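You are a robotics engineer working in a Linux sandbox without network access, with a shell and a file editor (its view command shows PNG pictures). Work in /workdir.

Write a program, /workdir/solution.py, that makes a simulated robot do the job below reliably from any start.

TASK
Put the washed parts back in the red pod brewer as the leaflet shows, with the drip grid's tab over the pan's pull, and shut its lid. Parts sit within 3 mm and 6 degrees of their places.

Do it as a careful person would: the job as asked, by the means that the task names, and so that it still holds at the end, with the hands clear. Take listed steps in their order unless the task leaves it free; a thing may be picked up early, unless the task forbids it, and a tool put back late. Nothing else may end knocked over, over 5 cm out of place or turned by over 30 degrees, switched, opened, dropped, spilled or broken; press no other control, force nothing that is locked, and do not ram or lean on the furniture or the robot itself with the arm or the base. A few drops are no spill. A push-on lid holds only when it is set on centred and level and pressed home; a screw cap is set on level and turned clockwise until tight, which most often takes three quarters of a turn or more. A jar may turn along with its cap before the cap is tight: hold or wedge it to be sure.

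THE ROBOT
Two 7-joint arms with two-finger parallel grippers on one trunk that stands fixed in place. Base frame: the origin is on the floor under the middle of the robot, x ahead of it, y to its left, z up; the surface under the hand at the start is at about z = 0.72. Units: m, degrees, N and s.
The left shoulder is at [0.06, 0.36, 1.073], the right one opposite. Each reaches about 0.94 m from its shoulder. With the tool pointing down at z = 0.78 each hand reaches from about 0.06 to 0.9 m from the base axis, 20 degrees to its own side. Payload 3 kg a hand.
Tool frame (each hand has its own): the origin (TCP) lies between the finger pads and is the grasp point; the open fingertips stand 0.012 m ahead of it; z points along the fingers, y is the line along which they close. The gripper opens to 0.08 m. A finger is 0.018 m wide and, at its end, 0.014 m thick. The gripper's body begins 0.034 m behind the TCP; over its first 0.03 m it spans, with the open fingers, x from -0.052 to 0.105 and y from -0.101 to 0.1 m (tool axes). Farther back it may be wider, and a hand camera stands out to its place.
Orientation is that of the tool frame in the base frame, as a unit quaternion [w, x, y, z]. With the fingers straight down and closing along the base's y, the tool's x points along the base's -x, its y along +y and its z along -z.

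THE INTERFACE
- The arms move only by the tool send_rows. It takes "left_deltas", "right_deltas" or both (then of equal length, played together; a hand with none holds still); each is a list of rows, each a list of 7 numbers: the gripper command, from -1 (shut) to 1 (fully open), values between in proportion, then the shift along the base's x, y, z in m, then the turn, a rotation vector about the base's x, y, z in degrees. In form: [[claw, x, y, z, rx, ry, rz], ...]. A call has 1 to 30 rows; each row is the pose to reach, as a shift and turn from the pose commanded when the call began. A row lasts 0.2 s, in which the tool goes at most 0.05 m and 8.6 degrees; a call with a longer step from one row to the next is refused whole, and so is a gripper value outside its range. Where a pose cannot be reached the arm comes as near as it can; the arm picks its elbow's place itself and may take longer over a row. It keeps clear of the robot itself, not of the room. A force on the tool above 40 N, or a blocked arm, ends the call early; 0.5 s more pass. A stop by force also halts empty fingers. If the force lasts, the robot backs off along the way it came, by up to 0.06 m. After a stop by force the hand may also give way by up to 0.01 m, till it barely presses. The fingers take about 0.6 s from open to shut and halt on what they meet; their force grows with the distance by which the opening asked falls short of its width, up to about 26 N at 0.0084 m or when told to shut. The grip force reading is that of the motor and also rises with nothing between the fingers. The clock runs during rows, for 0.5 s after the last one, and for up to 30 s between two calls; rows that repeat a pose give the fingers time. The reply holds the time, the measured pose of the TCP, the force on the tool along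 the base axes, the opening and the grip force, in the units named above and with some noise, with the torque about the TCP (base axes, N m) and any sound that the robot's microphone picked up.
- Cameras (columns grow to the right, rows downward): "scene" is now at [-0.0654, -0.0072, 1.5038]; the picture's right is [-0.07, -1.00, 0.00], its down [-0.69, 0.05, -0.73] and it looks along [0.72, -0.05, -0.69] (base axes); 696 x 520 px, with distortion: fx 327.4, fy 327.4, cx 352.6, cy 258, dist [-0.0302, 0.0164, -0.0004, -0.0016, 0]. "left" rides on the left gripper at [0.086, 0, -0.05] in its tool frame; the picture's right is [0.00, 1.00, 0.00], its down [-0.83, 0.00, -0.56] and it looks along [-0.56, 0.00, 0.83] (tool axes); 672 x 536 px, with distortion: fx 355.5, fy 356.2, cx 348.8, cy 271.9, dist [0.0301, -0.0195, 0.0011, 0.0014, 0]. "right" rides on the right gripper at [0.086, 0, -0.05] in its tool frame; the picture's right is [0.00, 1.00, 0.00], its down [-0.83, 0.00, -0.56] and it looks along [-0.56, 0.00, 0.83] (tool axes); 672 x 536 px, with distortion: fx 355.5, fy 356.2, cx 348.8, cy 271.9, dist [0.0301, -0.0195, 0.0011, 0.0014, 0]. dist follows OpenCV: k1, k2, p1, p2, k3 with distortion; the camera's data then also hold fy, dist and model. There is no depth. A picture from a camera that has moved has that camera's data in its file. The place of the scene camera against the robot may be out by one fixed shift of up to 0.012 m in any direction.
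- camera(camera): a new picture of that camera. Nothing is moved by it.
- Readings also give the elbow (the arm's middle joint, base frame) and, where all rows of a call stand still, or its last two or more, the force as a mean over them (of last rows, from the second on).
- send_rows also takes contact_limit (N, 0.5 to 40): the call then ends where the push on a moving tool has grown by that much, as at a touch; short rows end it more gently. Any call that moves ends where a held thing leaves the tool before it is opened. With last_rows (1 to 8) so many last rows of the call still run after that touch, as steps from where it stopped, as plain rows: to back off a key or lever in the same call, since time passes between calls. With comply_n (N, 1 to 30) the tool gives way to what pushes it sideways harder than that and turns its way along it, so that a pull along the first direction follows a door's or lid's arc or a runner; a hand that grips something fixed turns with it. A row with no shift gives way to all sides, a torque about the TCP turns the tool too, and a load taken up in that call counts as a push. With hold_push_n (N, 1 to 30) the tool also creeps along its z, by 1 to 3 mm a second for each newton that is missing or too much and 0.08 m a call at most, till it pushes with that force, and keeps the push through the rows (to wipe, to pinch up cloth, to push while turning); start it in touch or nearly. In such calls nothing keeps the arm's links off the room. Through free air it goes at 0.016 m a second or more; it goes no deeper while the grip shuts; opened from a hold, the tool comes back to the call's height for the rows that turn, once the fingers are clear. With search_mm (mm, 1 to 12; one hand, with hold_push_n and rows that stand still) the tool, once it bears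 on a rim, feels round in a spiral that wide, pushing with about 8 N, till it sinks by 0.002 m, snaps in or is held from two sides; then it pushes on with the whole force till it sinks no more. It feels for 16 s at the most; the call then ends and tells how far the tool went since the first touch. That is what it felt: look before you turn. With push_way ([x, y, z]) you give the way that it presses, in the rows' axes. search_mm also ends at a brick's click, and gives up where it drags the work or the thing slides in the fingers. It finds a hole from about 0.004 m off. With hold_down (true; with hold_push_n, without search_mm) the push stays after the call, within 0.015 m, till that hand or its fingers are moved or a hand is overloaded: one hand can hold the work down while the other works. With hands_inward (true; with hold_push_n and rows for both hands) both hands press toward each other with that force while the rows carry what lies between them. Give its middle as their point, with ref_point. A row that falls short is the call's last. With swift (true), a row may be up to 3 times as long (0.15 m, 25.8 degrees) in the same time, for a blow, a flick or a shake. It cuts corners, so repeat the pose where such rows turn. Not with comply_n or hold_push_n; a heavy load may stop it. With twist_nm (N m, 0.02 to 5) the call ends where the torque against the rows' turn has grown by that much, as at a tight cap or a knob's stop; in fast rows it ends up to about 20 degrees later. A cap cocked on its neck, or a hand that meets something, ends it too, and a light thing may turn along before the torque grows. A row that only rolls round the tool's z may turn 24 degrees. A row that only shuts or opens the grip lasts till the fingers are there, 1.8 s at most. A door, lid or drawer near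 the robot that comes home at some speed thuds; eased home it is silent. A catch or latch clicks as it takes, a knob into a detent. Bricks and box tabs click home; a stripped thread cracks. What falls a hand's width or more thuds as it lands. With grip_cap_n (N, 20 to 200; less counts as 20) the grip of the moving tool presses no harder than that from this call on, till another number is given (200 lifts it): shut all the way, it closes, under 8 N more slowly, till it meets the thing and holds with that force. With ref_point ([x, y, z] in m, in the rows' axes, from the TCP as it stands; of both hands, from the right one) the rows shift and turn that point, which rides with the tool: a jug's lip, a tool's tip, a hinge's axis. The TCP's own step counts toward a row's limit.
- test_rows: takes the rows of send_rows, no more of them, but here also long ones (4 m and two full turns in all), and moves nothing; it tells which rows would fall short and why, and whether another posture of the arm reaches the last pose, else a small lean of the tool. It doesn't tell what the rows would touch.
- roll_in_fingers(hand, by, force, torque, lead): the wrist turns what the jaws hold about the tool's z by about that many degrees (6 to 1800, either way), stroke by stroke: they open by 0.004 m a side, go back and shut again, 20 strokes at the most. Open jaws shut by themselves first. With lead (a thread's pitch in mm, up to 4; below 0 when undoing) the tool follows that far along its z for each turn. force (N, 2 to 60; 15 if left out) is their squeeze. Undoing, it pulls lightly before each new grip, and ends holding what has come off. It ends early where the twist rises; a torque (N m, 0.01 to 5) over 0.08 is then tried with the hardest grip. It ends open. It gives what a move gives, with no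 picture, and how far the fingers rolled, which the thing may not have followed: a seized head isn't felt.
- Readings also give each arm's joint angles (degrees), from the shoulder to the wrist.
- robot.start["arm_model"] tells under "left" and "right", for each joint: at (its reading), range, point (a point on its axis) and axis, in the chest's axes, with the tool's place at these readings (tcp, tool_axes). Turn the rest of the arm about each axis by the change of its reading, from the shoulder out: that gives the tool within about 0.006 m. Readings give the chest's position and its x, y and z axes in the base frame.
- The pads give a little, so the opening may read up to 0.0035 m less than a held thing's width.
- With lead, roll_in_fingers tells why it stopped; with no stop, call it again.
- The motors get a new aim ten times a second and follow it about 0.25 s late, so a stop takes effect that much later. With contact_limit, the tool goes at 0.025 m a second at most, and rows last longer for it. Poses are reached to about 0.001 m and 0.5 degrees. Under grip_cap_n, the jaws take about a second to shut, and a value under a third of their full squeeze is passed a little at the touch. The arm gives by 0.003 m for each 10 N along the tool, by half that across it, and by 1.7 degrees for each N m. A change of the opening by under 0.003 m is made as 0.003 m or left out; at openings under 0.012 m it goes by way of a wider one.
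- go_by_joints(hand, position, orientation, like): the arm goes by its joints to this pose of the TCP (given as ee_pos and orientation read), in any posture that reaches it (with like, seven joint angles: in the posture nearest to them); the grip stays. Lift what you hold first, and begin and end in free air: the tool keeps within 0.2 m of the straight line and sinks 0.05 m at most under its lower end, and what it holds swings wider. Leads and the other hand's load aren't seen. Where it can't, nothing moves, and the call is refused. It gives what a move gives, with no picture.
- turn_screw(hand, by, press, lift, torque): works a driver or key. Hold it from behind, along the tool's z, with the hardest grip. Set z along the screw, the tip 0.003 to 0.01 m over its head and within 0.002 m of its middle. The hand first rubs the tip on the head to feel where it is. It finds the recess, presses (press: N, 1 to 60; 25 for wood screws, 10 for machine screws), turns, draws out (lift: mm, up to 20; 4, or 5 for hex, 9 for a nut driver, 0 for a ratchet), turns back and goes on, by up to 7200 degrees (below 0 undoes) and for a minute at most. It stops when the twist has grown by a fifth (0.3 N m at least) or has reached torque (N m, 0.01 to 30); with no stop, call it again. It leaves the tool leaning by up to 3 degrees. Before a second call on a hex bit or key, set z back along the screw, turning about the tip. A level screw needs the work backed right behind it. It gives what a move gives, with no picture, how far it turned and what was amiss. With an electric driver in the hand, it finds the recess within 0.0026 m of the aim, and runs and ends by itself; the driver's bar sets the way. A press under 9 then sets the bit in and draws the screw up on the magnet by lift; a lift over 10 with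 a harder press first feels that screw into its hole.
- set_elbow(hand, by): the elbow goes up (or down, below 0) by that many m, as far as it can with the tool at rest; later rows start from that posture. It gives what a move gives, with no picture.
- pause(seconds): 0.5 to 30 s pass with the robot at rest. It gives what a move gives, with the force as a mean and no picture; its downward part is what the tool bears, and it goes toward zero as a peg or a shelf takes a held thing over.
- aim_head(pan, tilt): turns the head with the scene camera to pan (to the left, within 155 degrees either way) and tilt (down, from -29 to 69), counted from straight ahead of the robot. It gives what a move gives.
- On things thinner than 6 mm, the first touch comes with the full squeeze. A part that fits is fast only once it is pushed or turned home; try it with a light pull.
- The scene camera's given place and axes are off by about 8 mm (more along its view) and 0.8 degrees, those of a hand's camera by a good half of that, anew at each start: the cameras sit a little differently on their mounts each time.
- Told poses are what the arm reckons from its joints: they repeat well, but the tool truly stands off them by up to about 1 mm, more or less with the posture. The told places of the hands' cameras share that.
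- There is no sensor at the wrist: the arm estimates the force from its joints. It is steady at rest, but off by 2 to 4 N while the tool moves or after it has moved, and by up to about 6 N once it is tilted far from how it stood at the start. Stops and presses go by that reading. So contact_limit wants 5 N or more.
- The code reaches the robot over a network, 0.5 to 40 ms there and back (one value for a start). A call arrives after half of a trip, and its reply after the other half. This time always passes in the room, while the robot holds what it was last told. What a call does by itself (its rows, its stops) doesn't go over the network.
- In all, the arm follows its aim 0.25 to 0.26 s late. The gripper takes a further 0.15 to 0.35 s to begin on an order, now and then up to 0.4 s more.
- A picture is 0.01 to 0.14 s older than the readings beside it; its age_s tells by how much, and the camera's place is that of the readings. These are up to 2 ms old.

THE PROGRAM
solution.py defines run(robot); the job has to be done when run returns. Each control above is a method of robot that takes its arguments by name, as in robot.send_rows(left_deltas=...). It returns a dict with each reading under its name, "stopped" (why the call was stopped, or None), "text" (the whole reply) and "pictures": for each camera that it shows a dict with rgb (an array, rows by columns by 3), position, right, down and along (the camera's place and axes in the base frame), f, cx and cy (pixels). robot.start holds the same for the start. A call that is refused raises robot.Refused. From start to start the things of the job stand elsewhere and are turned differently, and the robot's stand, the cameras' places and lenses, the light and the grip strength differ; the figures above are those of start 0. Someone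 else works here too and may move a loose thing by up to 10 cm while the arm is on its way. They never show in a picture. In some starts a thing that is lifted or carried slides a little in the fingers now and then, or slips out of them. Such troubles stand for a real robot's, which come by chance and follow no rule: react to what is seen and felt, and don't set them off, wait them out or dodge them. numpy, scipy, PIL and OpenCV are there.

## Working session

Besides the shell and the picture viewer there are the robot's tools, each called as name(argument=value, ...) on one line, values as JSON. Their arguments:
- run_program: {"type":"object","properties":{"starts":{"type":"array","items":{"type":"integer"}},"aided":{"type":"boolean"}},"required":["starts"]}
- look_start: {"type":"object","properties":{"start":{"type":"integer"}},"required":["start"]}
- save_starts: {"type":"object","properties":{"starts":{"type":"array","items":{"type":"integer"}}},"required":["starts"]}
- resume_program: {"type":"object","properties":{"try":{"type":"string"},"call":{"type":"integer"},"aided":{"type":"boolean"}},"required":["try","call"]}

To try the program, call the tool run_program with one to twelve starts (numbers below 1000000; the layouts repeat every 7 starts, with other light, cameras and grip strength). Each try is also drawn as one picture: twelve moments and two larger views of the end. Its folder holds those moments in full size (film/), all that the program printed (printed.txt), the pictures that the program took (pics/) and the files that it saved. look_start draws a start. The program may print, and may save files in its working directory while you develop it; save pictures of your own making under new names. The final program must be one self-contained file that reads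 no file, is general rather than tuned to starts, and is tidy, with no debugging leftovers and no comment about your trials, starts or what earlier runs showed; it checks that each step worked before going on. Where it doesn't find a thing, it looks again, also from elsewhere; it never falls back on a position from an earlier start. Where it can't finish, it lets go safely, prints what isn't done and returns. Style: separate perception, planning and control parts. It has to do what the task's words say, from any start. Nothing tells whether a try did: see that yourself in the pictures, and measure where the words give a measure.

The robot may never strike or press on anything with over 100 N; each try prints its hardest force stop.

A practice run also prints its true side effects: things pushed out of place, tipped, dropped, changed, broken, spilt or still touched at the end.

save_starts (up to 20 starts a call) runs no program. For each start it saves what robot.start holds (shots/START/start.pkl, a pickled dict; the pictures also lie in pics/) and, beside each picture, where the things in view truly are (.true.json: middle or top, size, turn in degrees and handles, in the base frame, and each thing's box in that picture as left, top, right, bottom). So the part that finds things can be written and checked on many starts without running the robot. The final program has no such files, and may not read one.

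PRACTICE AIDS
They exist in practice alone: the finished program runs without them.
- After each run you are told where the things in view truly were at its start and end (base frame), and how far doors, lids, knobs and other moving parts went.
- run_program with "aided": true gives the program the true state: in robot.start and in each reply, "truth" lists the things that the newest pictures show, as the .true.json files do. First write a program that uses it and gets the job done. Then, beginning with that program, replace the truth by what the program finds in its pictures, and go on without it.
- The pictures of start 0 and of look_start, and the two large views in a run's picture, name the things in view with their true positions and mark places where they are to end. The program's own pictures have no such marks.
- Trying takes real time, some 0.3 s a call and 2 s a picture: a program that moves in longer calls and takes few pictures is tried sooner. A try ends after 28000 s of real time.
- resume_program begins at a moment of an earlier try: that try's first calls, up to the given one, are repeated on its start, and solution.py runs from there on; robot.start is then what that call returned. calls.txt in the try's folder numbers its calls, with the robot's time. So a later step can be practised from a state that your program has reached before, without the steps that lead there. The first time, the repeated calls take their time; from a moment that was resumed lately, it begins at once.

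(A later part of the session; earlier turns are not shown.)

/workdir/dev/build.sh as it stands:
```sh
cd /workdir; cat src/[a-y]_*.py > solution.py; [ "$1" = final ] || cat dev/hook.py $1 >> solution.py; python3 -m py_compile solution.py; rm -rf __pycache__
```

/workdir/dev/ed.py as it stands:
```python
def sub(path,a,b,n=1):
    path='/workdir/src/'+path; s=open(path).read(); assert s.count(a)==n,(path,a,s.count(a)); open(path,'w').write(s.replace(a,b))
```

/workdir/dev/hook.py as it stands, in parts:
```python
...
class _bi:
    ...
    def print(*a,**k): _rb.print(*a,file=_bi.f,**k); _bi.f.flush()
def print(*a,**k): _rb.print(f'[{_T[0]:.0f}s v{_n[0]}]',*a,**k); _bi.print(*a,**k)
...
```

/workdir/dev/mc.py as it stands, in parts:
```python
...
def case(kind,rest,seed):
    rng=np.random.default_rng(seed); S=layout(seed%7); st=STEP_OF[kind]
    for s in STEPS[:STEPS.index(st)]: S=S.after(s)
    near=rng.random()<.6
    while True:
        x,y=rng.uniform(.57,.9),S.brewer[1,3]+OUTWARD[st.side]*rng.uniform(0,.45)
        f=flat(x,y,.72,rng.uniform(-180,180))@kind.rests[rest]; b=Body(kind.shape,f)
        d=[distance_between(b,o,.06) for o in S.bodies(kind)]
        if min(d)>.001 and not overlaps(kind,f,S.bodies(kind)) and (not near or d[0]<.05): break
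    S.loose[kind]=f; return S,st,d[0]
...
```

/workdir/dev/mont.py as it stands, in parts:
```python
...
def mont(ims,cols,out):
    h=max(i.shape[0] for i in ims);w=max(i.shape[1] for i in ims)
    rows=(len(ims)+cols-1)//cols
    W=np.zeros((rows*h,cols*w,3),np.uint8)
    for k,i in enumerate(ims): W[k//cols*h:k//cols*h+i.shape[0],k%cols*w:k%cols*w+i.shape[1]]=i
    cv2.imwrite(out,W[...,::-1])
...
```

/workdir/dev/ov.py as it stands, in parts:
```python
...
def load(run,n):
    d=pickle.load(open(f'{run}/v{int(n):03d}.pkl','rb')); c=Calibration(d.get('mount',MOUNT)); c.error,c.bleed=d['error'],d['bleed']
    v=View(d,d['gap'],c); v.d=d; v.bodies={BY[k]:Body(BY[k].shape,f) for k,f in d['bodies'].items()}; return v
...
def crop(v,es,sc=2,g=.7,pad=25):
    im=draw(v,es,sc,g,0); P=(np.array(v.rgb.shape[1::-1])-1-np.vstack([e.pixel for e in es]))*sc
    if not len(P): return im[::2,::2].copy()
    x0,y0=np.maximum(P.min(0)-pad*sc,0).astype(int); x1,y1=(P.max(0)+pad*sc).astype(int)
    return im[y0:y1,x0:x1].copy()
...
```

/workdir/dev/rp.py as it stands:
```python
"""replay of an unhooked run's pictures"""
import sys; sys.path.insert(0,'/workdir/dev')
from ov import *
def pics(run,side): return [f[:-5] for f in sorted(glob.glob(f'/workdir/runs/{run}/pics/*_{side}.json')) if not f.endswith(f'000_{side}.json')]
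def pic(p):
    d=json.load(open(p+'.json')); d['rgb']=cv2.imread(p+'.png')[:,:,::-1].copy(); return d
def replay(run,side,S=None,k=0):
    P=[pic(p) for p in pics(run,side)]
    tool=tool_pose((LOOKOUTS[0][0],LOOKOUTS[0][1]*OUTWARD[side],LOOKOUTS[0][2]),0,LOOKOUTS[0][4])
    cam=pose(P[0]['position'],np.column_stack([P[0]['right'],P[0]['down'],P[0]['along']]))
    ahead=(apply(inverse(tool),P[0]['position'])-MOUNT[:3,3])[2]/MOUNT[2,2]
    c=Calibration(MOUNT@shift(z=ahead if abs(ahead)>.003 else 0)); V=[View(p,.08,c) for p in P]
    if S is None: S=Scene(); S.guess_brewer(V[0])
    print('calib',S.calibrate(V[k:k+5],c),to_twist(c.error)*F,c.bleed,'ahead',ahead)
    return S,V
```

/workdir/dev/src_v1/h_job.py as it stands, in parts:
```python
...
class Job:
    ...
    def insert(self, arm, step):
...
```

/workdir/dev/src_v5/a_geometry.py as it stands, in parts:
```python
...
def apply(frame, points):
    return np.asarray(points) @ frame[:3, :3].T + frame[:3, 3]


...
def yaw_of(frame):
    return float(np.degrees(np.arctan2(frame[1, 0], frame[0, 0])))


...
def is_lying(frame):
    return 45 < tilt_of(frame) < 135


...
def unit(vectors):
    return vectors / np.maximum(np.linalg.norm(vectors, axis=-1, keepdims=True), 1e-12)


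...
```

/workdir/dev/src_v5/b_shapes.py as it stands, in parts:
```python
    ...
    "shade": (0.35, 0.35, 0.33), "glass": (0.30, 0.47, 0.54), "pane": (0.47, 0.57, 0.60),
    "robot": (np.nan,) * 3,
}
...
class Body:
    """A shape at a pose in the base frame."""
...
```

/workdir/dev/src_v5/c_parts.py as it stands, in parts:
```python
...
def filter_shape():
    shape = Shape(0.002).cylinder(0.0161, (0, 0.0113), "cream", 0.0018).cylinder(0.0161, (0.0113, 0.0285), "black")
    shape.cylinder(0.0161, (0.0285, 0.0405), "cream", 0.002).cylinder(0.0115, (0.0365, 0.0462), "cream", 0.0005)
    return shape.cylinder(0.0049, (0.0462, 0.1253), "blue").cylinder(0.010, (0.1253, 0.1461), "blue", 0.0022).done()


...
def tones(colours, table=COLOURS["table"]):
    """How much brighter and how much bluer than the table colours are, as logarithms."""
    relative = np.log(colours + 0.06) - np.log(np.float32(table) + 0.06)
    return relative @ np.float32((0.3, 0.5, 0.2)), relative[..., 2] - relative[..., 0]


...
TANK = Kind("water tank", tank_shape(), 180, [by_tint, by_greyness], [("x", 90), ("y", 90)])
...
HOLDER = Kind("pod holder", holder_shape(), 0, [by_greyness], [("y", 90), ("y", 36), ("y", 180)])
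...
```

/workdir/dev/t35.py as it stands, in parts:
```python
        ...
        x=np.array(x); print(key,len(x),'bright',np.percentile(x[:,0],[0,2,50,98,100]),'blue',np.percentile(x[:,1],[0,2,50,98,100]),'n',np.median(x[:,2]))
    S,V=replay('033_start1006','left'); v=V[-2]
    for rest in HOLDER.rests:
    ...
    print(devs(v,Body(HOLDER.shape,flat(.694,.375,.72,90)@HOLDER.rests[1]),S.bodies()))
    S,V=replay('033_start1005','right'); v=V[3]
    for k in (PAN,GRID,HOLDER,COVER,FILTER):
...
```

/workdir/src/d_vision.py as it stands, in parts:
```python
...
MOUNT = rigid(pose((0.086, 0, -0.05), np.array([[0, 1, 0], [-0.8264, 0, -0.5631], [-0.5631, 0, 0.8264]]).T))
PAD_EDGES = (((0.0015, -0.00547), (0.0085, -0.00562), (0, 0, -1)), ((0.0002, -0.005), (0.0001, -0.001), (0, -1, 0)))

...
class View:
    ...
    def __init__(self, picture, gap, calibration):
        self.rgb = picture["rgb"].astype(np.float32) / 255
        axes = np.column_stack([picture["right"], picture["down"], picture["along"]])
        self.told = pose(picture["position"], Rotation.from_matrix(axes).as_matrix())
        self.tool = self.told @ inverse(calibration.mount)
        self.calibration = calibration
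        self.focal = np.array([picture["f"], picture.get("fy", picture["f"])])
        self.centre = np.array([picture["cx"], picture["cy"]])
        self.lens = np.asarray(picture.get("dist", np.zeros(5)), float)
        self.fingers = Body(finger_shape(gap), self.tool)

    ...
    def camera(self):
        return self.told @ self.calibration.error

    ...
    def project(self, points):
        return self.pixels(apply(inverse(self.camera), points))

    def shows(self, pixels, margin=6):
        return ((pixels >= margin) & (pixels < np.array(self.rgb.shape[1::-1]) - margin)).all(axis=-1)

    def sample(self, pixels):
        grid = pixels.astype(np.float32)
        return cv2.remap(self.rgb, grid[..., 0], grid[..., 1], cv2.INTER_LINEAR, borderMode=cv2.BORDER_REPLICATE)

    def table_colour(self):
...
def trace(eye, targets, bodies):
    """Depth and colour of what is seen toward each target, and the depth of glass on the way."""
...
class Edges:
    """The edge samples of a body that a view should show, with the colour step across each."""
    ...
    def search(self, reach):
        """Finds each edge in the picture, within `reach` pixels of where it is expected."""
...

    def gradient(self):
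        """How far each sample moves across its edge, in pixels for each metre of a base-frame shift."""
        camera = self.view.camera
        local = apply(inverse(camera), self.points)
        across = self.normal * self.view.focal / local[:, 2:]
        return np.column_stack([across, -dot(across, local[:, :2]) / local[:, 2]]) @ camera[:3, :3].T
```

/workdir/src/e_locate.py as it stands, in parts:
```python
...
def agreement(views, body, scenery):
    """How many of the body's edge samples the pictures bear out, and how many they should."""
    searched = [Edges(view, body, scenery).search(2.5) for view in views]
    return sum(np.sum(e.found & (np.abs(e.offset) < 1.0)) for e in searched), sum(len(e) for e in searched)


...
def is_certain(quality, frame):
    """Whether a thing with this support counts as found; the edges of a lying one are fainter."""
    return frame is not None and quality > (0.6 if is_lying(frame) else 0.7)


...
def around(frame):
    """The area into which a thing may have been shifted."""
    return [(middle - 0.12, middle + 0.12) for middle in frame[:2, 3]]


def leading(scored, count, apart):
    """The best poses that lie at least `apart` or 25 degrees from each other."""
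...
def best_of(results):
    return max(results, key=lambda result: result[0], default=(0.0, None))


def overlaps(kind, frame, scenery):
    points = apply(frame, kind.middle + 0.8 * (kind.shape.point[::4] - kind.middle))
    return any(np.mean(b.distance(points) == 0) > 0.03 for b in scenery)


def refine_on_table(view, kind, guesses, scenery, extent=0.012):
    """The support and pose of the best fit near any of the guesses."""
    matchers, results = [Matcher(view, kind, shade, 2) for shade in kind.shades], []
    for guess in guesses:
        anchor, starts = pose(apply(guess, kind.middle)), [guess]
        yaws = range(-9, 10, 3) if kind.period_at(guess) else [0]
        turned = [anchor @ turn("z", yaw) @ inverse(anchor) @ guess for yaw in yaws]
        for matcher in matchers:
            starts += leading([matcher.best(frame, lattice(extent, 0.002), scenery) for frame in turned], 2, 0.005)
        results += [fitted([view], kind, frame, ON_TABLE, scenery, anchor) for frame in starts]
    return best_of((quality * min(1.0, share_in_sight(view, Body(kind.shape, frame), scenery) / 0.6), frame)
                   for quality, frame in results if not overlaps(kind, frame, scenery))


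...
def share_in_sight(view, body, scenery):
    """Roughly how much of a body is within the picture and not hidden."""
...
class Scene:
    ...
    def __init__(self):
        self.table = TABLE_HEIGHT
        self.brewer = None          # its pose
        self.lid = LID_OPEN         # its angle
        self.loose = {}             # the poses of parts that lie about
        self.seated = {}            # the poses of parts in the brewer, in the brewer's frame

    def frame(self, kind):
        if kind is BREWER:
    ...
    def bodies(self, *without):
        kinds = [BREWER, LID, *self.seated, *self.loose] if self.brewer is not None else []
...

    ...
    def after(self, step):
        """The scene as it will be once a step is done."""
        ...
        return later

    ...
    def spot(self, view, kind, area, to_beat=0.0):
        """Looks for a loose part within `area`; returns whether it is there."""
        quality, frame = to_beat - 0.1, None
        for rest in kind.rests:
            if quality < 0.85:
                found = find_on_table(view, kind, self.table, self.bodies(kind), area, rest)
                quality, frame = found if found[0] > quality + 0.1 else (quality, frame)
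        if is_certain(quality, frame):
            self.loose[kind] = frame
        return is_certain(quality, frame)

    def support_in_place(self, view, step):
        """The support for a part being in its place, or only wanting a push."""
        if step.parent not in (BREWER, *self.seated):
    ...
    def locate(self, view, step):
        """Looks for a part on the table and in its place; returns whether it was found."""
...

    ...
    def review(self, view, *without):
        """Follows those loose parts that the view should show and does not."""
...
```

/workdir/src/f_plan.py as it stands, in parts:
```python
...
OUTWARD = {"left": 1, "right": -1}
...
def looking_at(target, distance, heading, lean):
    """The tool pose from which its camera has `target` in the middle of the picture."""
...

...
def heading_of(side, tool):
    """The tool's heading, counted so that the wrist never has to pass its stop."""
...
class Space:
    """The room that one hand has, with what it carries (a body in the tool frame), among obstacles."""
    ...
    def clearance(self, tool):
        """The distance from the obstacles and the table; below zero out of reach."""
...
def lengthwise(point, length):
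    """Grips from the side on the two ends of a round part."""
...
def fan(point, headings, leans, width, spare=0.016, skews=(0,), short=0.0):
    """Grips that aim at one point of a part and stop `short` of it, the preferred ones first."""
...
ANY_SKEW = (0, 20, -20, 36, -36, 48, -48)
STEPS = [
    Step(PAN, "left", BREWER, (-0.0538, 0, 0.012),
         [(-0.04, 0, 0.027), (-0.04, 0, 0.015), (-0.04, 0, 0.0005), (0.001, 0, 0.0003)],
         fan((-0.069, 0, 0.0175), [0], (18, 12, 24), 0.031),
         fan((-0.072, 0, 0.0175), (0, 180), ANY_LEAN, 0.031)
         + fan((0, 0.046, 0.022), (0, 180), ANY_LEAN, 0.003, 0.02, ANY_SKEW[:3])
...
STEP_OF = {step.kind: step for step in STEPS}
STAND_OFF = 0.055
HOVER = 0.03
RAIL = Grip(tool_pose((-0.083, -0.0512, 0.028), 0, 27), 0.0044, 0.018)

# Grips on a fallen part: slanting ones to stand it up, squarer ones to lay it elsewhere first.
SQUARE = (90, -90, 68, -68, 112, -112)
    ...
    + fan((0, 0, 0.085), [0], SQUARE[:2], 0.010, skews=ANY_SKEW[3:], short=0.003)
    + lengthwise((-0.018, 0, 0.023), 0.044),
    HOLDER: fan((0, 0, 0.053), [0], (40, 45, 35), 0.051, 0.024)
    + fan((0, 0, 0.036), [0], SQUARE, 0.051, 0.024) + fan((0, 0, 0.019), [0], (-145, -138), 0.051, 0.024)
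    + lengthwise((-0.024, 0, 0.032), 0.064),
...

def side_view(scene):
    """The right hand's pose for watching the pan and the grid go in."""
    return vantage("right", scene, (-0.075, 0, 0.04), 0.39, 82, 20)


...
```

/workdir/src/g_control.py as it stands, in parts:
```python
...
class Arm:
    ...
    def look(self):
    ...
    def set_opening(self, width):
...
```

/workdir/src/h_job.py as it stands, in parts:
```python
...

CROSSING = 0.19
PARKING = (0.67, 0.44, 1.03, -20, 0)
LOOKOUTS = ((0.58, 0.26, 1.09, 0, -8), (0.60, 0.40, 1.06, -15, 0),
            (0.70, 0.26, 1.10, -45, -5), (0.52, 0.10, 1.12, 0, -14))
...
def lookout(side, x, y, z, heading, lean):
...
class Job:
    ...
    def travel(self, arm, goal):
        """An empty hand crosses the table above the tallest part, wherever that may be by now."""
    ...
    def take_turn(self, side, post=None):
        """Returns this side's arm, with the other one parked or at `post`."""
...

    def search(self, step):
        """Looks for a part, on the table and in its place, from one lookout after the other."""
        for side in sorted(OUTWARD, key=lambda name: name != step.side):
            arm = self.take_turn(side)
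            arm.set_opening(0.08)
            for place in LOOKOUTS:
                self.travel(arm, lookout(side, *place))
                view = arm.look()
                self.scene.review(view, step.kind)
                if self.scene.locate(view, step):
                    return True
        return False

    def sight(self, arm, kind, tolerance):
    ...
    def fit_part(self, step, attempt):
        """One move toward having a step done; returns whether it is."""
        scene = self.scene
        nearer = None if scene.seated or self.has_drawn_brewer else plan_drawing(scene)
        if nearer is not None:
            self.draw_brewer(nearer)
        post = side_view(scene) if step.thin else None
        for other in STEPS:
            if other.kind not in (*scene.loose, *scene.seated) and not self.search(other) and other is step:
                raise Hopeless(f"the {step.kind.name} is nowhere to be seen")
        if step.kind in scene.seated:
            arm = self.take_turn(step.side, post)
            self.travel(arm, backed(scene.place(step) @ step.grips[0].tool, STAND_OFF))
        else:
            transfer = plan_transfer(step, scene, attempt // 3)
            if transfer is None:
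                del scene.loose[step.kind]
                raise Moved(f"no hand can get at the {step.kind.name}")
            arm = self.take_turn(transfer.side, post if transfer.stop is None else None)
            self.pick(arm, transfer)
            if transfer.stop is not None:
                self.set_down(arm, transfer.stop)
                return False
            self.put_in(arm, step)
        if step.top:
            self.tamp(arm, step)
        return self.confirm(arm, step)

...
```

View /workdir/dev/m2.png

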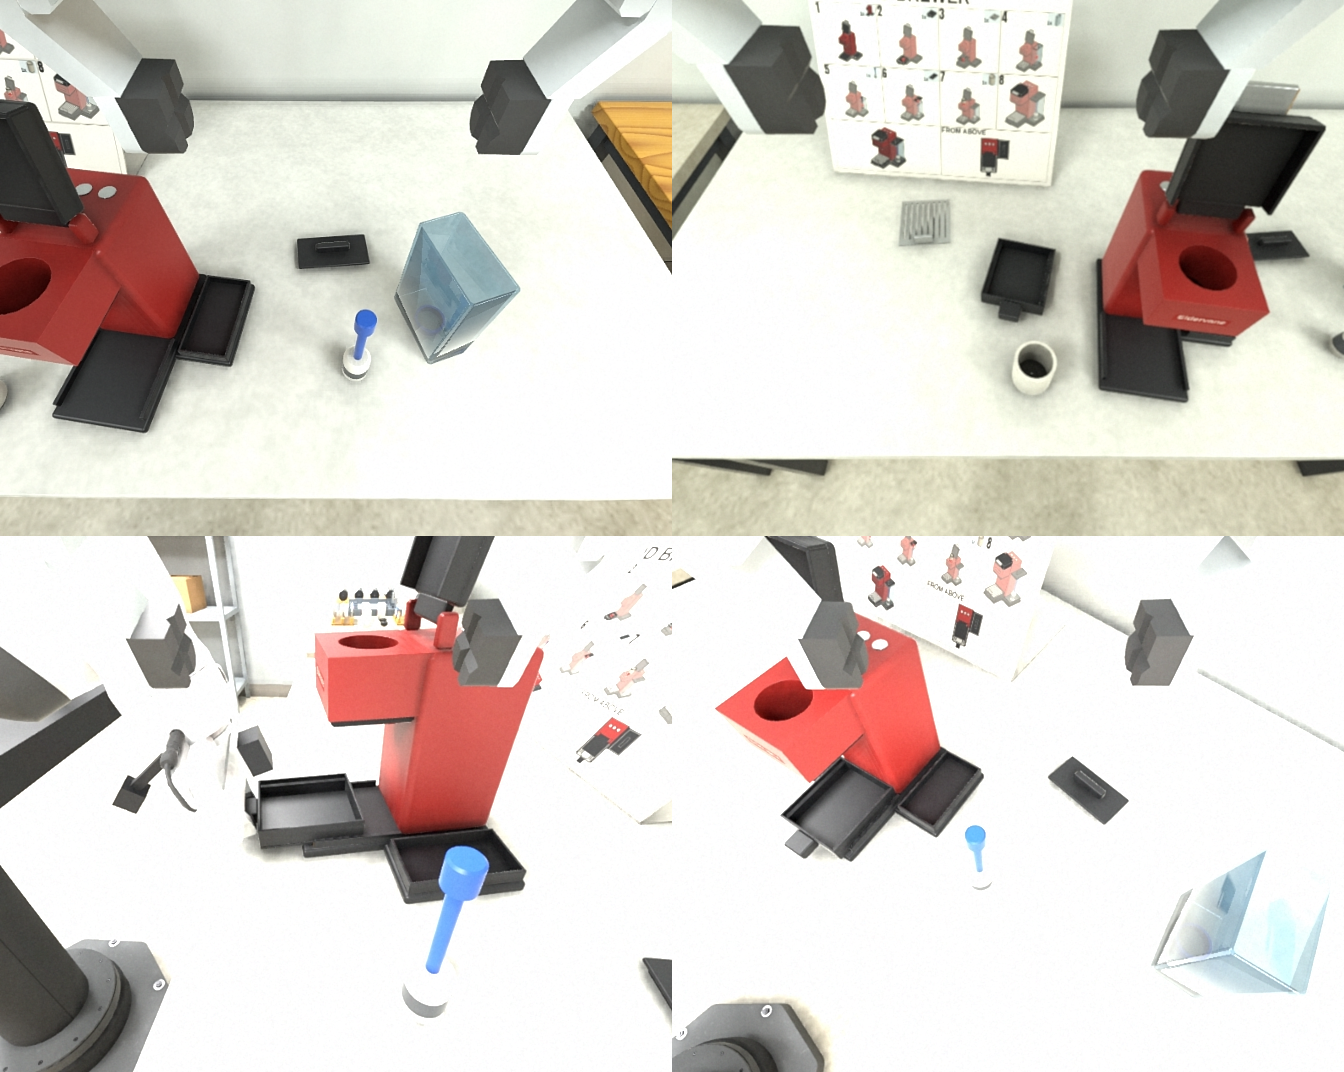

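```bash
cd /workdir && python3 - <<'E'
import sys; sys.path.insert(0,'dev')
from ed import sub
sub('b_shapes.py','''    "robot": (np.nan,) * 3,''','''    "slate": (0.25, 0.25, 0.25), "robot": (np.nan,) * 3,''')
sub('c_parts.py','(0.0113, 0.0285), "black")','(0.0113, 0.0285), "slate")')
sub('d_vision.py','''        axes = np.column_stack([picture["right"]''','''        self.is_washed_out = np.mean(self.rgb.min(axis=2) > WHITE) > 0.45
        axes = np.column_stack([picture["right"]''')
sub('d_vision.py','''PAD_EDGES = ''','''WHITE = 0.95
PAD_EDGES = ''')
sub('d_vision.py','''    def gradient(self):''','''    def due(self):
        """How many samples should show; glare may blot out an edge between two light colours."""
        if not len(self) or not self.view.is_washed_out:
            return len(self)
        is_light = np.minimum(self.inner.max(axis=1), self.outer.max(axis=1)) > 0.45
        is_white = self.view.sample(self.pixel[None])[0].min(axis=1) > WHITE
        return len(self) - 0.7 * np.sum(is_light & is_white & ~self.found)

    def gradient(self):''')
sub('e_locate.py','sum(len(e) for e in searched)','sum(e.due() for e in searched)')
sub('e_locate.py','''def refine_on_table(''','''def has_its_colours(view, body, scenery):
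    """Whether the picture is about as dark and as blue as the body, in each of the body's colours."""
    shares = np.array(list(itertools.product(np.linspace(0.05, 0.95, 9), repeat=3)))
    points = apply(body.frame, body.shape.bounds[0] + shares * np.ptp(body.shape.bounds, axis=0))
    eye, pixels, table = view.camera[:3, 3], view.project(points), view.table_colour()
    depth, colours, _ = trace(eye, points, [body])
    other, _, glass = trace(eye, points, [view.fingers, *scenery])
    seen = (depth < np.minimum(other, glass)) & view.shows(pixels)
    patches = [(colour, pixels[seen & (colours == colour).all(axis=1)]) for colour in np.unique(colours[seen], axis=0)]
    return all(np.allclose(tones(np.median(view.sample(patch[None])[0], axis=0), table), tones(colour), atol=0.85)
               for colour, patch in patches if len(patch) > 24)


def refine_on_table(''')
sub('e_locate.py','''    return best_of((quality * min(1.0, share_in_sight(view, Body(kind.shape, frame), scenery) / 0.6), frame)
                   for quality, frame in results if not overlaps(kind, frame, scenery))
''','''    ranked = sorted(((quality * min(1.0, share_in_sight(view, Body(kind.shape, frame), scenery) / 0.6), frame)
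                     for quality, frame in results if not overlaps(kind, frame, scenery)), key=lambda entry: -entry[0])
    return next((entry for entry in ranked if has_its_colours(view, Body(kind.shape, entry[1]), scenery)), (0.0, None))
''')
E
cd dev; cat > t36.py <<'E'
from rp import *
import collections
L=[]
for run in sorted(glob.glob('/workdir/runs/0[23]*')):
    for f in sorted(glob.glob(run+'/v*.pkl')):
        d=pickle.load(open(f,'rb')); h=d['bodies'].get('pod holder')
        if h is not None and is_lying(h) and d['load'] is None:
            v=load(run,f[-7:-4]); b=v.bodies[HOLDER]; sc=[x for x in v.bodies.values() if x is not b]
            if share_in_sight(v,b,sc)>.7:
                q,fr=refine_on_table(v,HOLDER,[b.frame],sc)
                if q>.45: L.append((run,f[-7:-4],fr)); print(run[-12:],f[-7:-4],round(q,2),round(np.linalg.norm(v.camera[:3,3]-fr[:3,3]),2),round(np.degrees(np.arccos(-unit(v.camera[:3,3]-fr[:3,3])@fr[:3,2]))))
pickle.dump(L,open('lying.pkl','wb'))
E
time python3 t36.py
```

```text
s/020_start9 002 0.75 0.25 120
s/020_start9 003 0.6 0.17 140
s/020_start9 006 0.91 0.28 106
s/020_start9 007 0.86 0.16 119
/026_start48 059 0.76 0.24 119
/026_start48 060 0.68 0.15 140
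/026_start48 062 0.91 0.26 105
/026_start48 063 0.77 0.14 117
/026_start48 066 0.85 0.24 120
/026_start48 067 0.67 0.15 140
/026_start48 070 0.84 0.23 99
/026_start48 071 0.8 0.15 103
/026_start48 073 0.93 0.26 105
/026_start48 074 0.81 0.14 117
/027_start64 061 0.93 0.28 106
/027_start64 062 0.79 0.16 120
/029_start53 005 0.84 0.43 88
/029_start53 006 0.9 0.29 106
/029_start53 007 0.69 0.17 120
/032_start66 059 0.94 0.27 106
/032_start66 060 0.86 0.15 120
/032_start67 059 0.82 0.2 63
/032_start67 060 0.77 0.11 36
/032_start67 062 0.95 0.28 103
/032_start67 063 0.85 0.16 114
/032_start68 057 0.84 0.2 64
/032_start68 058 0.74 0.11 37
/032_start68 060 0.96 0.27 103
/032_start68 061 0.94 0.27 104
/032_start68 062 0.84 0.15 115
real	0m12.549s
user	0m8.770s
sys	0m2.236s
```

```bash
cd /workdir/dev; cat > t37.py <<'E'
from rp import *
L=pickle.load(open('lying.pkl','rb'))
sel=[x for x in L if (x[0][-7:],x[1]) in (('start67','059'),('start67','060'),('start68','057'),('start68','058'),('start48','071'),('start67','063'))]
ims=[]
for run,n,fr in sel:
    v=load(run,n); sc=[x for k,x in v.bodies.items() if k is not HOLDER]
    q,fr=refine_on_table(v,HOLDER,[fr],sc)
    im=crop(v,[Edges(v,Body(HOLDER.shape,fr),sc).search(2.5)],3,.6,8); s=440/max(im.shape); ims.append(cv2.resize(im,None,fx=s,fy=s,interpolation=cv2.INTER_AREA))
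mont(ims,3,'m.png')
E
python3 t37.py
```

```text
(no output)
```

View /workdir/dev/m.png

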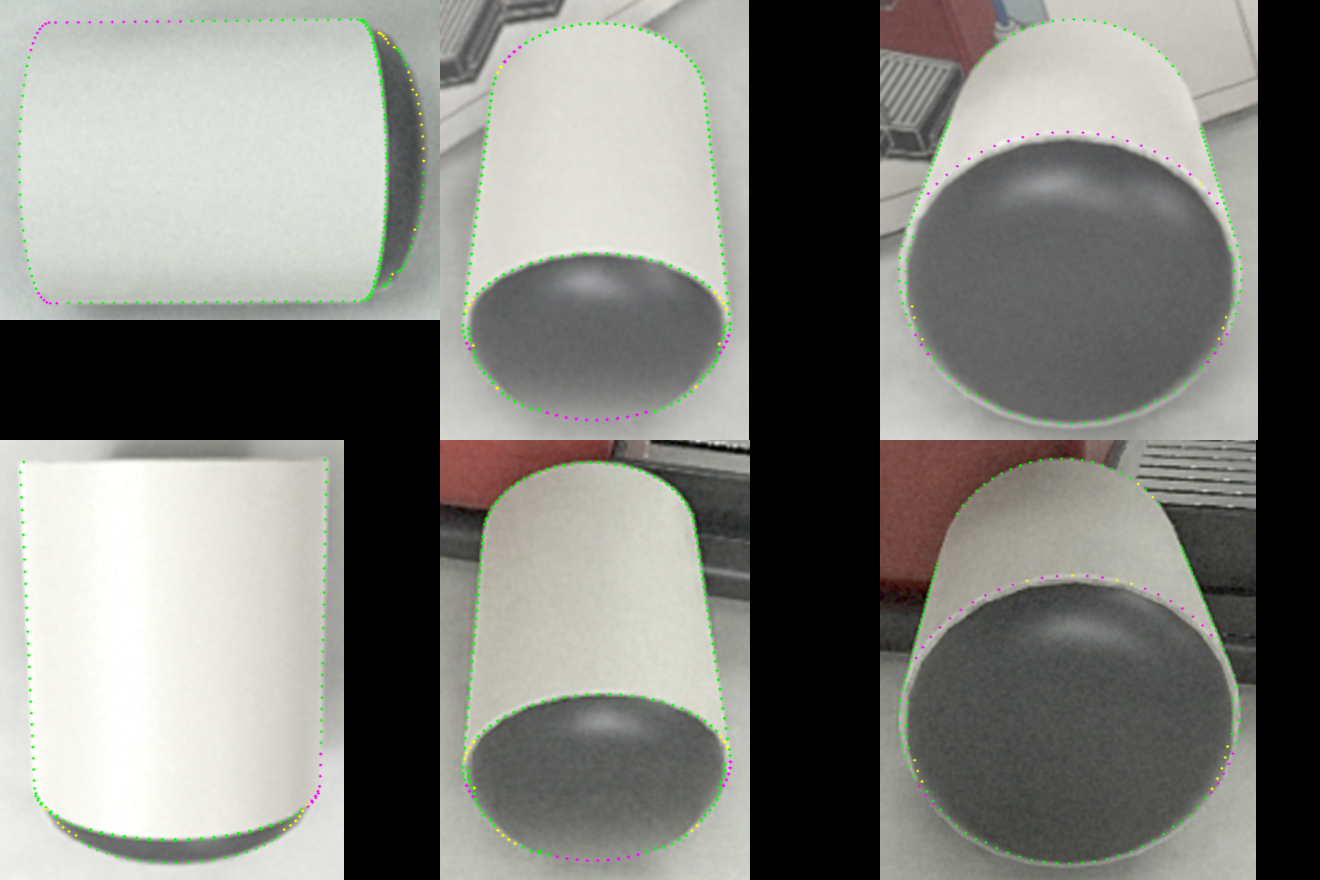

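```bash
cd /workdir && python3 - <<'E'
import sys; sys.path.insert(0,'dev')
from ed import sub
sub('e_locate.py','''        self.seated = {}            # the poses of parts in the brewer, in the brewer's frame
''','''        self.seated = {}            # the poses of parts in the brewer, in the brewer's frame
        self.hunches = []           # the supports and poses of doubtful sightings in the present search
''')
sub('e_locate.py','''        if is_certain(quality, frame):
            self.loose[kind] = frame
        return is_certain(quality, frame)
''','''        if is_certain(quality, frame):
            self.loose[kind] = frame
        elif frame is not None and quality > 0.4:
            self.hunches.append((kind, quality, frame))
        return is_certain(quality, frame)
''')
sub('e_locate.py','# the supports and poses of doubtful sightings in the present search','# doubtful sightings, as (kind, support, pose)')
sub('f_plan.py','''def side_view(scene):''','''def close_views(side, scene, point):
    """Poses for a closer look at a point on the table, from as many sides as the hand has room for."""
    space = Space(side, 0.08, scene.bodies(), scene.table)
    for heading in (0, -45, 45):
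        options = (looking_at(point, distance, heading, lean) for distance in (0.28, 0.36) for lean in (-10, 5, 20))
        yield from itertools.islice((tool for tool in options
                                     if tool[2, 3] > scene.table + CROSSING and space.clearance(tool) > 0.015), 1)


def side_view(scene):''')
sub('h_job.py','CROSSING = 0.19\n','')
sub('f_plan.py','HOVER = 0.03\n','HOVER = 0.03\nCROSSING = 0.19\n')
sub('h_job.py','''    def search(self, step):
        """Looks for a part, on the table and in its place, from one lookout after the other."""
        for side in sorted(OUTWARD, key=lambda name: name != step.side):
            arm = self.take_turn(side)
            arm.set_opening(0.08)
            for place in LOOKOUTS:
                self.travel(arm, lookout(side, *place))
                view = arm.look()
                self.scene.review(view, step.kind)
                if self.scene.locate(view, step):
                    return True
        return False
''','''    def search(self, step, attempt):
        """Looks for a part on the table and in its place: from the lookouts, then closely at what might be it."""
        scene, first = self.scene, attempt // 2 % len(LOOKOUTS)
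        scene.hunches = []
        for side in sorted(OUTWARD, key=lambda name: name != step.side):
            arm = self.take_turn(side)
            arm.set_opening(0.08)
            for place in LOOKOUTS[first:] + LOOKOUTS[:first]:
                self.travel(arm, lookout(side, *place))
                view = arm.look()
                scene.review(view, step.kind)
                if scene.locate(view, step):
                    return True
            for frame in leading([hunch[1:] for hunch in scene.hunches if hunch[0] is step.kind], 2, 0.04):
                for tool in close_views(side, scene, apply(frame, step.kind.middle)):
                    self.travel(arm, tool)
                    if scene.spot(arm.look(), step.kind, around(frame)):
                        return True
        return False
''')
sub('h_job.py','''            if other.kind not in (*scene.loose, *scene.seated) and not self.search(other) and other is step:
''','''            if other.kind not in (*scene.loose, *scene.seated) and not self.search(other, attempt) and other is step:
''')
sub('f_plan.py','''    + lengthwise((-0.018, 0, 0.023), 0.044),
''','''    + lengthwise((-0.018, 0, 0.023), 0.044)
    + fan((0, 0, 0.06), [0], SQUARE, 0.010, short=0.008) + fan((0, 0, 0.11), [0], SQUARE, 0.010, short=0.008),
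''')
E
cd dev; cat > t38.py <<'E'
from mc import *
if __name__=='__main__':
    with Pool(2) as p:
        for r in p.map(job,[('water filter',1,s) for s in (8,15,19,24,34,44,47,53,55,3)],1): print(*r)
E
python3 t38.py; cat > t39.py <<'E'
from rp import *
S,V=replay('033_start1006','left')
for st in STEPS[:5]: S=S.after(st)
for v in V[-3:]:
    print(S.locate(v,STEP_OF[HOLDER]),S.loose.pop(HOLDER,np.eye(4))[:3,3],[(round(q,2),f[:2,3]) for k,q,f in S.hunches]); S.hunches=[]
print([(t[:3,3],round(heading_of('left',t))) for t in close_views('left',S,np.array([.694,.375,.745]))])
S,V=replay('033_start1005','right')
for v in V[:1]+V[5:9]:
    print(v.is_washed_out,S.locate(v,STEP_OF[TANK]),[(f[:3,3],yaw_of(f)) for f in [S.loose.pop(TANK,np.eye(4))]],[(round(q,2),f[:2,3]) for k,q,f in S.hunches]); S.hunches=[]
print([(t[:3,3],round(heading_of('right',t))) for t in close_views('right',S,np.array([.835,-.437,.8]))])
E
python3 t39.py
```

```text
8 False [0.896, -0.134] [0.178, -0.125] 110 0.04 [None] 7.4
15 False [0.839, -0.145] [0.123, -0.143] -158 0.018 [None] 7.7
19 False [0.876, -0.13] [0.14, -0.168] -174 0.036 [None] 7.5
24 False [0.806, -0.215] [0.128, -0.151] -152 0.029 [None] 7.8
34 False [0.858, -0.141] [0.14, -0.164] 35 0.042 [None] 7.6
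44 False [0.869, -0.129] [0.198, -0.053] -176 0.019 [None] 7.8
47 False [0.889, -0.151] [0.148, -0.192] -124 0.06 [None] 7.8
53 False [0.836, -0.171] [0.092, -0.191] -163 0.044 [None] 8.7
55 False [0.857, -0.13] [0.143, -0.153] -116 0.044 [None] 7.4
3 True [0.668, -0.19] [-0.012, -0.144] 149 0.006 [('filter', 'r', 0.044, 0, 51, 30, 93), ('filter', 'l', 0.02, 0, -200, 43, 0), ('filter', 'r', 0.02, 0, 40, 15, None)] 12.0
calib True [ 0.07  5.33 -9.38 -0.63 -0.27  0.1 ] 0.15058065655415773 ahead 0.00033169932795427617
True [0.69 0.34 0.75] []
False [0. 0. 0.] [(0.58, array([0.69, 0.34]))]
True [0.69 0.34 0.75] []
[(array([0.65, 0.38, 0.94]), 0), (array([0.67, 0.4 , 0.94]), -45), (array([0.67, 0.35, 0.94]), 45)]
calib True [ 0.59 -1.29 -9.57  0.1   0.13  0.54] 0.36118166588126616 ahead -0.0003438854056078222
True True [(array([ 0.83, -0.43,  0.72]), 3.4502833650972233)] []
True False [(array([0., 0., 0.]), 0.0)] [(0.56, array([ 0.94, -0.46]))]
True True [(array([ 0.84, -0.44,  0.72]), 10.315393011950745)] []
True False [(array([0., 0., 0.]), 0.0)] [(0.57, array([ 0.86, -0.46]))]
True False [(array([0., 0., 0.]), 0.0)] []
[(array([ 0.8 , -0.44,  0.99]), 0), (array([ 0.81, -0.41,  0.99]), -45), (array([ 0.81, -0.46,  0.99]), 45)]
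```

```bash
cd /workdir && python3 - <<'E'
import sys; sys.path.insert(0,'dev')
from ed import sub
sub('f_plan.py','''    + lengthwise((-0.018, 0, 0.023), 0.044)
    + fan((0, 0, 0.06), [0], SQUARE, 0.010, short=0.008) + fan((0, 0, 0.11), [0], SQUARE, 0.010, short=0.008),
''','''    + lengthwise((-0.018, 0, 0.023), 0.044)
    + fan((0, 0, 0.105), [0], SQUARE, 0.010, skews=ANY_SKEW[3:], short=0.007),
''')
E
cd dev; python3 t38.py
```

```text
8 False [0.896, -0.134] [0.178, -0.125] 110 0.04 [None] 9.2
15 False [0.839, -0.145] [0.123, -0.143] -158 0.018 [None] 9.2
19 False [0.876, -0.13] [0.14, -0.168] -174 0.036 [None] 9.2
24 False [0.806, -0.215] [0.128, -0.151] -152 0.029 [None] 9.5
34 False [0.858, -0.141] [0.14, -0.164] 35 0.042 [None] 9.4
44 False [0.869, -0.129] [0.198, -0.053] -176 0.019 [None] 9.6
47 False [0.889, -0.151] [0.148, -0.192] -124 0.06 [None] 9.4
53 True [0.836, -0.171] [0.092, -0.191] -163 0.044 [('filter', 'r', 0.01, -36, 62, 29, 93), ('filter', 'r', 0.02, 0, -45, 43, 0), ('filter', 'r', 0.02, 0, 40, 15, None)] 11.4
55 False [0.857, -0.13] [0.143, -0.153] -116 0.044 [None] 9.4
3 True [0.668, -0.19] [-0.012, -0.144] 149 0.006 [('filter', 'r', 0.044, 0, 51, 30, 93), ('filter', 'l', 0.02, 0, -200, 43, 0), ('filter', 'r', 0.02, 0, 40, 15, None)] 13.3
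```

```bash
cd /workdir && python3 - <<'E'
import sys; sys.path.insert(0,'dev')
from ed import sub
sub('f_plan.py','''    + lengthwise((-0.018, 0, 0.023), 0.044)
    + fan((0, 0, 0.105), [0], SQUARE, 0.010, skews=ANY_SKEW[3:], short=0.007),
''','''    + lengthwise((-0.018, 0, 0.023), 0.044),
''')
E
cd dev; sed -i 's/if min(d)>.001 and/if (apply(inverse(S.brewer),apply(f,kind.middle))[0]<.11 or d[0]>.059) and min(d)>.001 and/' mc.py; time (python3 mc.py cover 0 60; python3 mc.py filter 0 40; python3 mc.py holder 0 40; python3 mc.py grid 0 50; python3 mc.py pan 0 50)
```

```text
tank cover rest 0 ok 60 of 60 max time 2.0 moves [ 0 47 13]
water filter rest 0 ok 37 of 40 max time 5.7 moves [ 0 36  1]
   12 False [0.685, -0.11] [-0.037, -0.097] 45 0.002 [None] 5.7
   22 False [0.679, -0.088] [-0.043, -0.102] 113 0.008 [None] 5.7
   24 False [0.641, -0.114] [-0.049, -0.073] 123 0.001 [None] 5.4
pod holder rest 0 ok 40 of 40 max time 2.5 moves [ 0 38  2]
drip grid rest 0 ok 47 of 50 max time 7.7 moves [ 0 16 26  5]
   3 False [0.8, 0.083] [0.081, 0.144] 142 0.022 [None] 3.0
   27 False [0.877, 0.323] [0.31, 0.269] 165 0.06 [None] 3.0
   29 False [0.733, 0.133] [-0.012, 0.122] 100 0.008 [None] 3.4
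drip pan rest 0 ok 50 of 50 max time 5.1 moves [ 0 17 24  9]
real	2m58.985s
user	5m41.425s
sys	0m0.437s
```

```bash
cd /workdir && bash dev/build.sh && tail -2 runs/033_start1011/calls.txt && tail -2 runs/033_start1006/calls.txt
```

```text
153 389.9 s camera
154 403.9 s send_rows
296 669.0 s camera
297 684.9 s send_rows
```

resume_program(try="033_start1011", call=154, aided=true)

```text
start 1011: the program ran to its end; ended at 977 s after 281 calls; force stops 0; side effects: none; picture: runs/039_start1011/film.png
truly, at the start (base frame, m): red pod brewer middle [0.695, -0.084, 0.833], turned -98.0 degrees; pod holder middle [0.621, 0.108, 0.752], turned -101.0 degrees; slim water tank middle [0.725, -0.427, 0.8], turned -71.0 degrees; water filter middle [0.663, -0.326, 0.793], turned -111.0 degrees; tank cover middle [0.839, -0.3, 0.733], turned 5.0 degrees; black drip pan middle [0.764, 0.122, 0.733], turned -104.0 degrees; drip grid middle [0.894, 0.28, 0.73], turned -85.0 degrees; red pod brewer lid middle [0.73, -0.053, 0.992], turned to 105.0 degrees (shut 0.0, open 105.0)
truly, at the end (base frame, m): red pod brewer middle [0.689, -0.083, 0.833], turned -98.0 degrees; slim water tank middle [0.721, -0.145, 0.812], turned -98.0 degrees; water filter middle [0.721, -0.145, 0.809], turned -35.0 degrees; tank cover middle [0.721, -0.145, 0.898], turned -98.0 degrees; black drip pan middle [0.628, -0.038, 0.745], turned -98.0 degrees; drip grid middle [0.642, -0.04, 0.762], turned -98.0 degrees; red pod brewer lid middle [0.658, -0.042, 0.939], turned to -0.0 degrees (shut 0.0, open 105.0)
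truly, parts that move: red pod brewer lid turns from 0 (shut) to 105 (open) degrees: 105 at the start, -0 to 105 on the way, -0 at the end
[429s v5] Setback: the pictures of the brewer do not agree.
[438s v6] Setback: the brewer is not to be seen.
[462s v11] Setback: the pictures of the brewer do not agree.
[524s v21] Setback: the pictures of the brewer do not agree.
[546s v26] Setback: the pictures of the brewer do not agree.
[770s v53] Setback: the tank cover has been moved.
[820s v58] Setback: the tank cover slipped out of the fingers.
[971s v74] All parts are in place and the lid is shut.
```

resume_program(try="033_start1006", call=297, aided=true)

```text
start 1006: the program ran to its end; ended at 1044 s after 186 calls; force stops 0; side effects: none; picture: runs/040_start1006/film.png
truly, at the start (base frame, m): red pod brewer middle [0.704, -0.041, 0.833], turned -74.0 degrees; pod holder middle [0.632, 0.13, 0.752], turned -78.0 degrees; slim water tank middle [0.868, -0.406, 0.8], turned -82.0 degrees; water filter middle [0.666, -0.281, 0.793], turned -121.0 degrees; tank cover middle [0.775, -0.283, 0.733], turned -26.0 degrees; black drip pan middle [0.648, 0.262, 0.733], turned -104.0 degrees; drip grid middle [0.83, 0.17, 0.73], turned -73.0 degrees; red pod brewer lid middle [0.723, 0.002, 0.992], turned to 105.0 degrees (shut 0.0, open 105.0)
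truly, at the end (base frame, m): red pod brewer middle [0.704, -0.041, 0.833], turned -74.0 degrees; pod holder middle [0.694, 0.375, 0.746], turned -180.0 degrees; slim water tank middle [0.759, -0.086, 0.812], turned -74.0 degrees; water filter middle [0.759, -0.086, 0.809], turned -62.0 degrees; tank cover middle [0.758, -0.086, 0.898], turned 106.0 degrees; black drip pan middle [0.63, -0.025, 0.745], turned -74.0 degrees; drip grid middle [0.644, -0.022, 0.762], turned -74.0 degrees; red pod brewer lid middle [0.723, 0.002, 0.992], turned to 105.0 degrees (shut 0.0, open 105.0)
truly, parts that move: red pod brewer lid turns from 0 (shut) to 105 (open) degrees: 105 at the start, 105 to 105 on the way, 105 at the end
[712s v5] Setback: the pictures of the brewer do not agree.
[737s v10] Setback: the pictures of the brewer do not agree.
[760s v15] Setback: the pictures of the brewer do not agree.
[787s v20] Setback: the pictures of the brewer do not agree.
[813s v25] Setback: the pictures of the brewer do not agree.
[838s v30] Setback: the pictures of the brewer do not agree.
[862s v35] Setback: the pictures of the brewer do not agree.
[888s v40] Setback: the pictures of the brewer do not agree.
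[914s v45] Setback: the pictures of the brewer do not agree.
[939s v50] Setback: the pictures of the brewer do not agree.
[963s v55] Setback: the pictures of the brewer do not agree.
[989s v60] Setback: the pictures of the brewer do not agree.
[1015s v65] Setback: the pictures of the brewer do not agree.
[1040s v70] Setback: the pictures of the brewer do not agree.
[1040s v70] Stopping, since too many setbacks. Not done: the drip pan is not in, the drip grid is not in, the water tank is not in, the water filter is not in, the tank cover is not in, the pod holder is not in, the lid is not shut.
```

run_program(starts=[1005,2089,2096,2042], aided=true)

```text
start 1005: the program ran to its end; ended at 486 s after 239 calls; force stops 0; side effects: none; picture: runs/041_start1005/film.png
truly, at the start (base frame, m): red pod brewer middle [0.714, -0.038, 0.833], turned -78.0 degrees; pod holder middle [0.733, 0.121, 0.752], turned -91.0 degrees; slim water tank middle [0.835, -0.437, 0.8], turned -80.0 degrees; water filter middle [0.717, -0.214, 0.793], turned -69.0 degrees; tank cover middle [0.915, -0.229, 0.733], turned -3.0 degrees; black drip pan middle [0.679, 0.223, 0.733], turned -91.0 degrees; drip grid middle [0.84, 0.257, 0.73], turned -65.0 degrees; red pod brewer lid middle [0.736, 0.004, 0.992], turned to 105.0 degrees (shut 0.0, open 105.0)
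truly, at the end (base frame, m): red pod brewer middle [0.714, -0.037, 0.833], turned -78.0 degrees; slim water tank middle [0.765, -0.086, 0.812], turned -78.0 degrees; water filter middle [0.765, -0.086, 0.809], turned -14.0 degrees; tank cover middle [0.764, -0.085, 0.898], turned -78.0 degrees; black drip pan middle [0.641, -0.016, 0.745], turned -78.0 degrees; drip grid middle [0.655, -0.014, 0.762], turned -78.0 degrees; red pod brewer lid middle [0.67, -0.009, 0.939], turned to 0.0 degrees (shut 0.0, open 105.0)
truly, parts that move: red pod brewer lid turns from 0 (shut) to 105 (open) degrees: 105 at the start, -0 to 105 on the way, 0 at the end
[166s v28] Setback: the water tank is no longer where it was.
[194s v30] Setback: the water tank is no longer where it was.
[338s v50] Setback: the tank cover has been moved.
[481s v66] All parts are in place and the lid is shut.

start 2089: the program ran to its end; ended at 418 s after 226 calls; force stops 0; side effects: none; picture: runs/041_start2089/film.png
truly, at the start (base frame, m): red pod brewer middle [0.695, -0.084, 0.833], turned -98.0 degrees; pod holder middle [0.621, 0.108, 0.752], turned -101.0 degrees; slim water tank middle [0.725, -0.427, 0.8], turned -71.0 degrees; water filter middle [0.663, -0.326, 0.793], turned -111.0 degrees; tank cover middle [0.839, -0.3, 0.733], turned 5.0 degrees; black drip pan middle [0.764, 0.122, 0.733], turned -104.0 degrees; drip grid middle [0.894, 0.28, 0.73], turned -85.0 degrees; red pod brewer lid middle [0.73, -0.053, 0.992], turned to 105.0 degrees (shut 0.0, open 105.0)
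truly, at the end (base frame, m): red pod brewer middle [0.692, -0.083, 0.833], turned -98.0 degrees; slim water tank middle [0.724, -0.146, 0.812], turned -98.0 degrees; water filter middle [0.724, -0.146, 0.809], turned -73.0 degrees; tank cover middle [0.723, -0.146, 0.898], turned -98.0 degrees; black drip pan middle [0.631, -0.038, 0.745], turned -98.0 degrees; drip grid middle [0.645, -0.04, 0.762], turned -98.0 degrees; red pod brewer lid middle [0.661, -0.042, 0.939], turned to -0.0 degrees (shut 0.0, open 105.0)
truly, parts that move: red pod brewer lid turns from 0 (shut) to 105 (open) degrees: 105 at the start, 0 to 105 on the way, -0 at the end
[412s v60] All parts are in place and the lid is shut.

start 2096: the program ran to its end; ended at 409 s after 219 calls; force stops 0; side effects: none; picture: runs/041_start2096/film.png
truly, at the start (base frame, m): red pod brewer middle [0.695, -0.084, 0.833], turned -98.0 degrees; pod holder middle [0.621, 0.108, 0.752], turned -101.0 degrees; slim water tank middle [0.725, -0.427, 0.8], turned -71.0 degrees; water filter middle [0.663, -0.326, 0.793], turned -111.0 degrees; tank cover middle [0.839, -0.3, 0.733], turned 5.0 degrees; black drip pan middle [0.764, 0.122, 0.733], turned -104.0 degrees; drip grid middle [0.894, 0.28, 0.73], turned -85.0 degrees; red pod brewer lid middle [0.73, -0.053, 0.992], turned to 105.0 degrees (shut 0.0, open 105.0)
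truly, at the end (base frame, m): red pod brewer middle [0.692, -0.083, 0.833], turned -98.0 degrees; slim water tank middle [0.724, -0.145, 0.812], turned -98.0 degrees; water filter middle [0.725, -0.145, 0.809], turned -74.0 degrees; tank cover middle [0.724, -0.145, 0.898], turned 82.0 degrees; black drip pan middle [0.632, -0.037, 0.745], turned -98.0 degrees; drip grid middle [0.645, -0.04, 0.762], turned -98.0 degrees; red pod brewer lid middle [0.661, -0.042, 0.939], turned to 0.0 degrees (shut 0.0, open 105.0)
truly, parts that move: red pod brewer lid turns from 0 (shut) to 105 (open) degrees: 105 at the start, 0 to 105 on the way, 0 at the end
[404s v58] All parts are in place and the lid is shut.

start 2042: the program ran to its end; ended at 477 s after 246 calls; force stops 0; side effects: none; picture: runs/041_start2042/film.png
truly, at the start (base frame, m): red pod brewer middle [0.704, -0.041, 0.833], turned -74.0 degrees; pod holder middle [0.632, 0.13, 0.752], turned -78.0 degrees; slim water tank middle [0.868, -0.406, 0.8], turned -82.0 degrees; water filter middle [0.666, -0.281, 0.793], turned -121.0 degrees; tank cover middle [0.775, -0.283, 0.733], turned -26.0 degrees; black drip pan middle [0.648, 0.262, 0.733], turned -104.0 degrees; drip grid middle [0.83, 0.17, 0.73], turned -73.0 degrees; red pod brewer lid middle [0.723, 0.002, 0.992], turned to 105.0 degrees (shut 0.0, open 105.0)
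truly, at the end (base frame, m): red pod brewer middle [0.7, -0.042, 0.833], turned -74.0 degrees; slim water tank middle [0.755, -0.086, 0.812], turned -74.0 degrees; water filter middle [0.755, -0.086, 0.809], turned -61.0 degrees; tank cover middle [0.755, -0.086, 0.898], turned 106.0 degrees; black drip pan middle [0.626, -0.026, 0.745], turned -74.0 degrees; drip grid middle [0.639, -0.022, 0.762], turned -74.0 degrees; red pod brewer lid middle [0.655, -0.017, 0.939], turned to 0.0 degrees (shut 0.0, open 105.0)
truly, parts that move: red pod brewer lid turns from 0 (shut) to 105 (open) degrees: 105 at the start, 0 to 105 on the way, 0 at the end
[374s v53] Setback: the pod holder slipped out of the fingers.
[472s v63] All parts are in place and the lid is shut.
```

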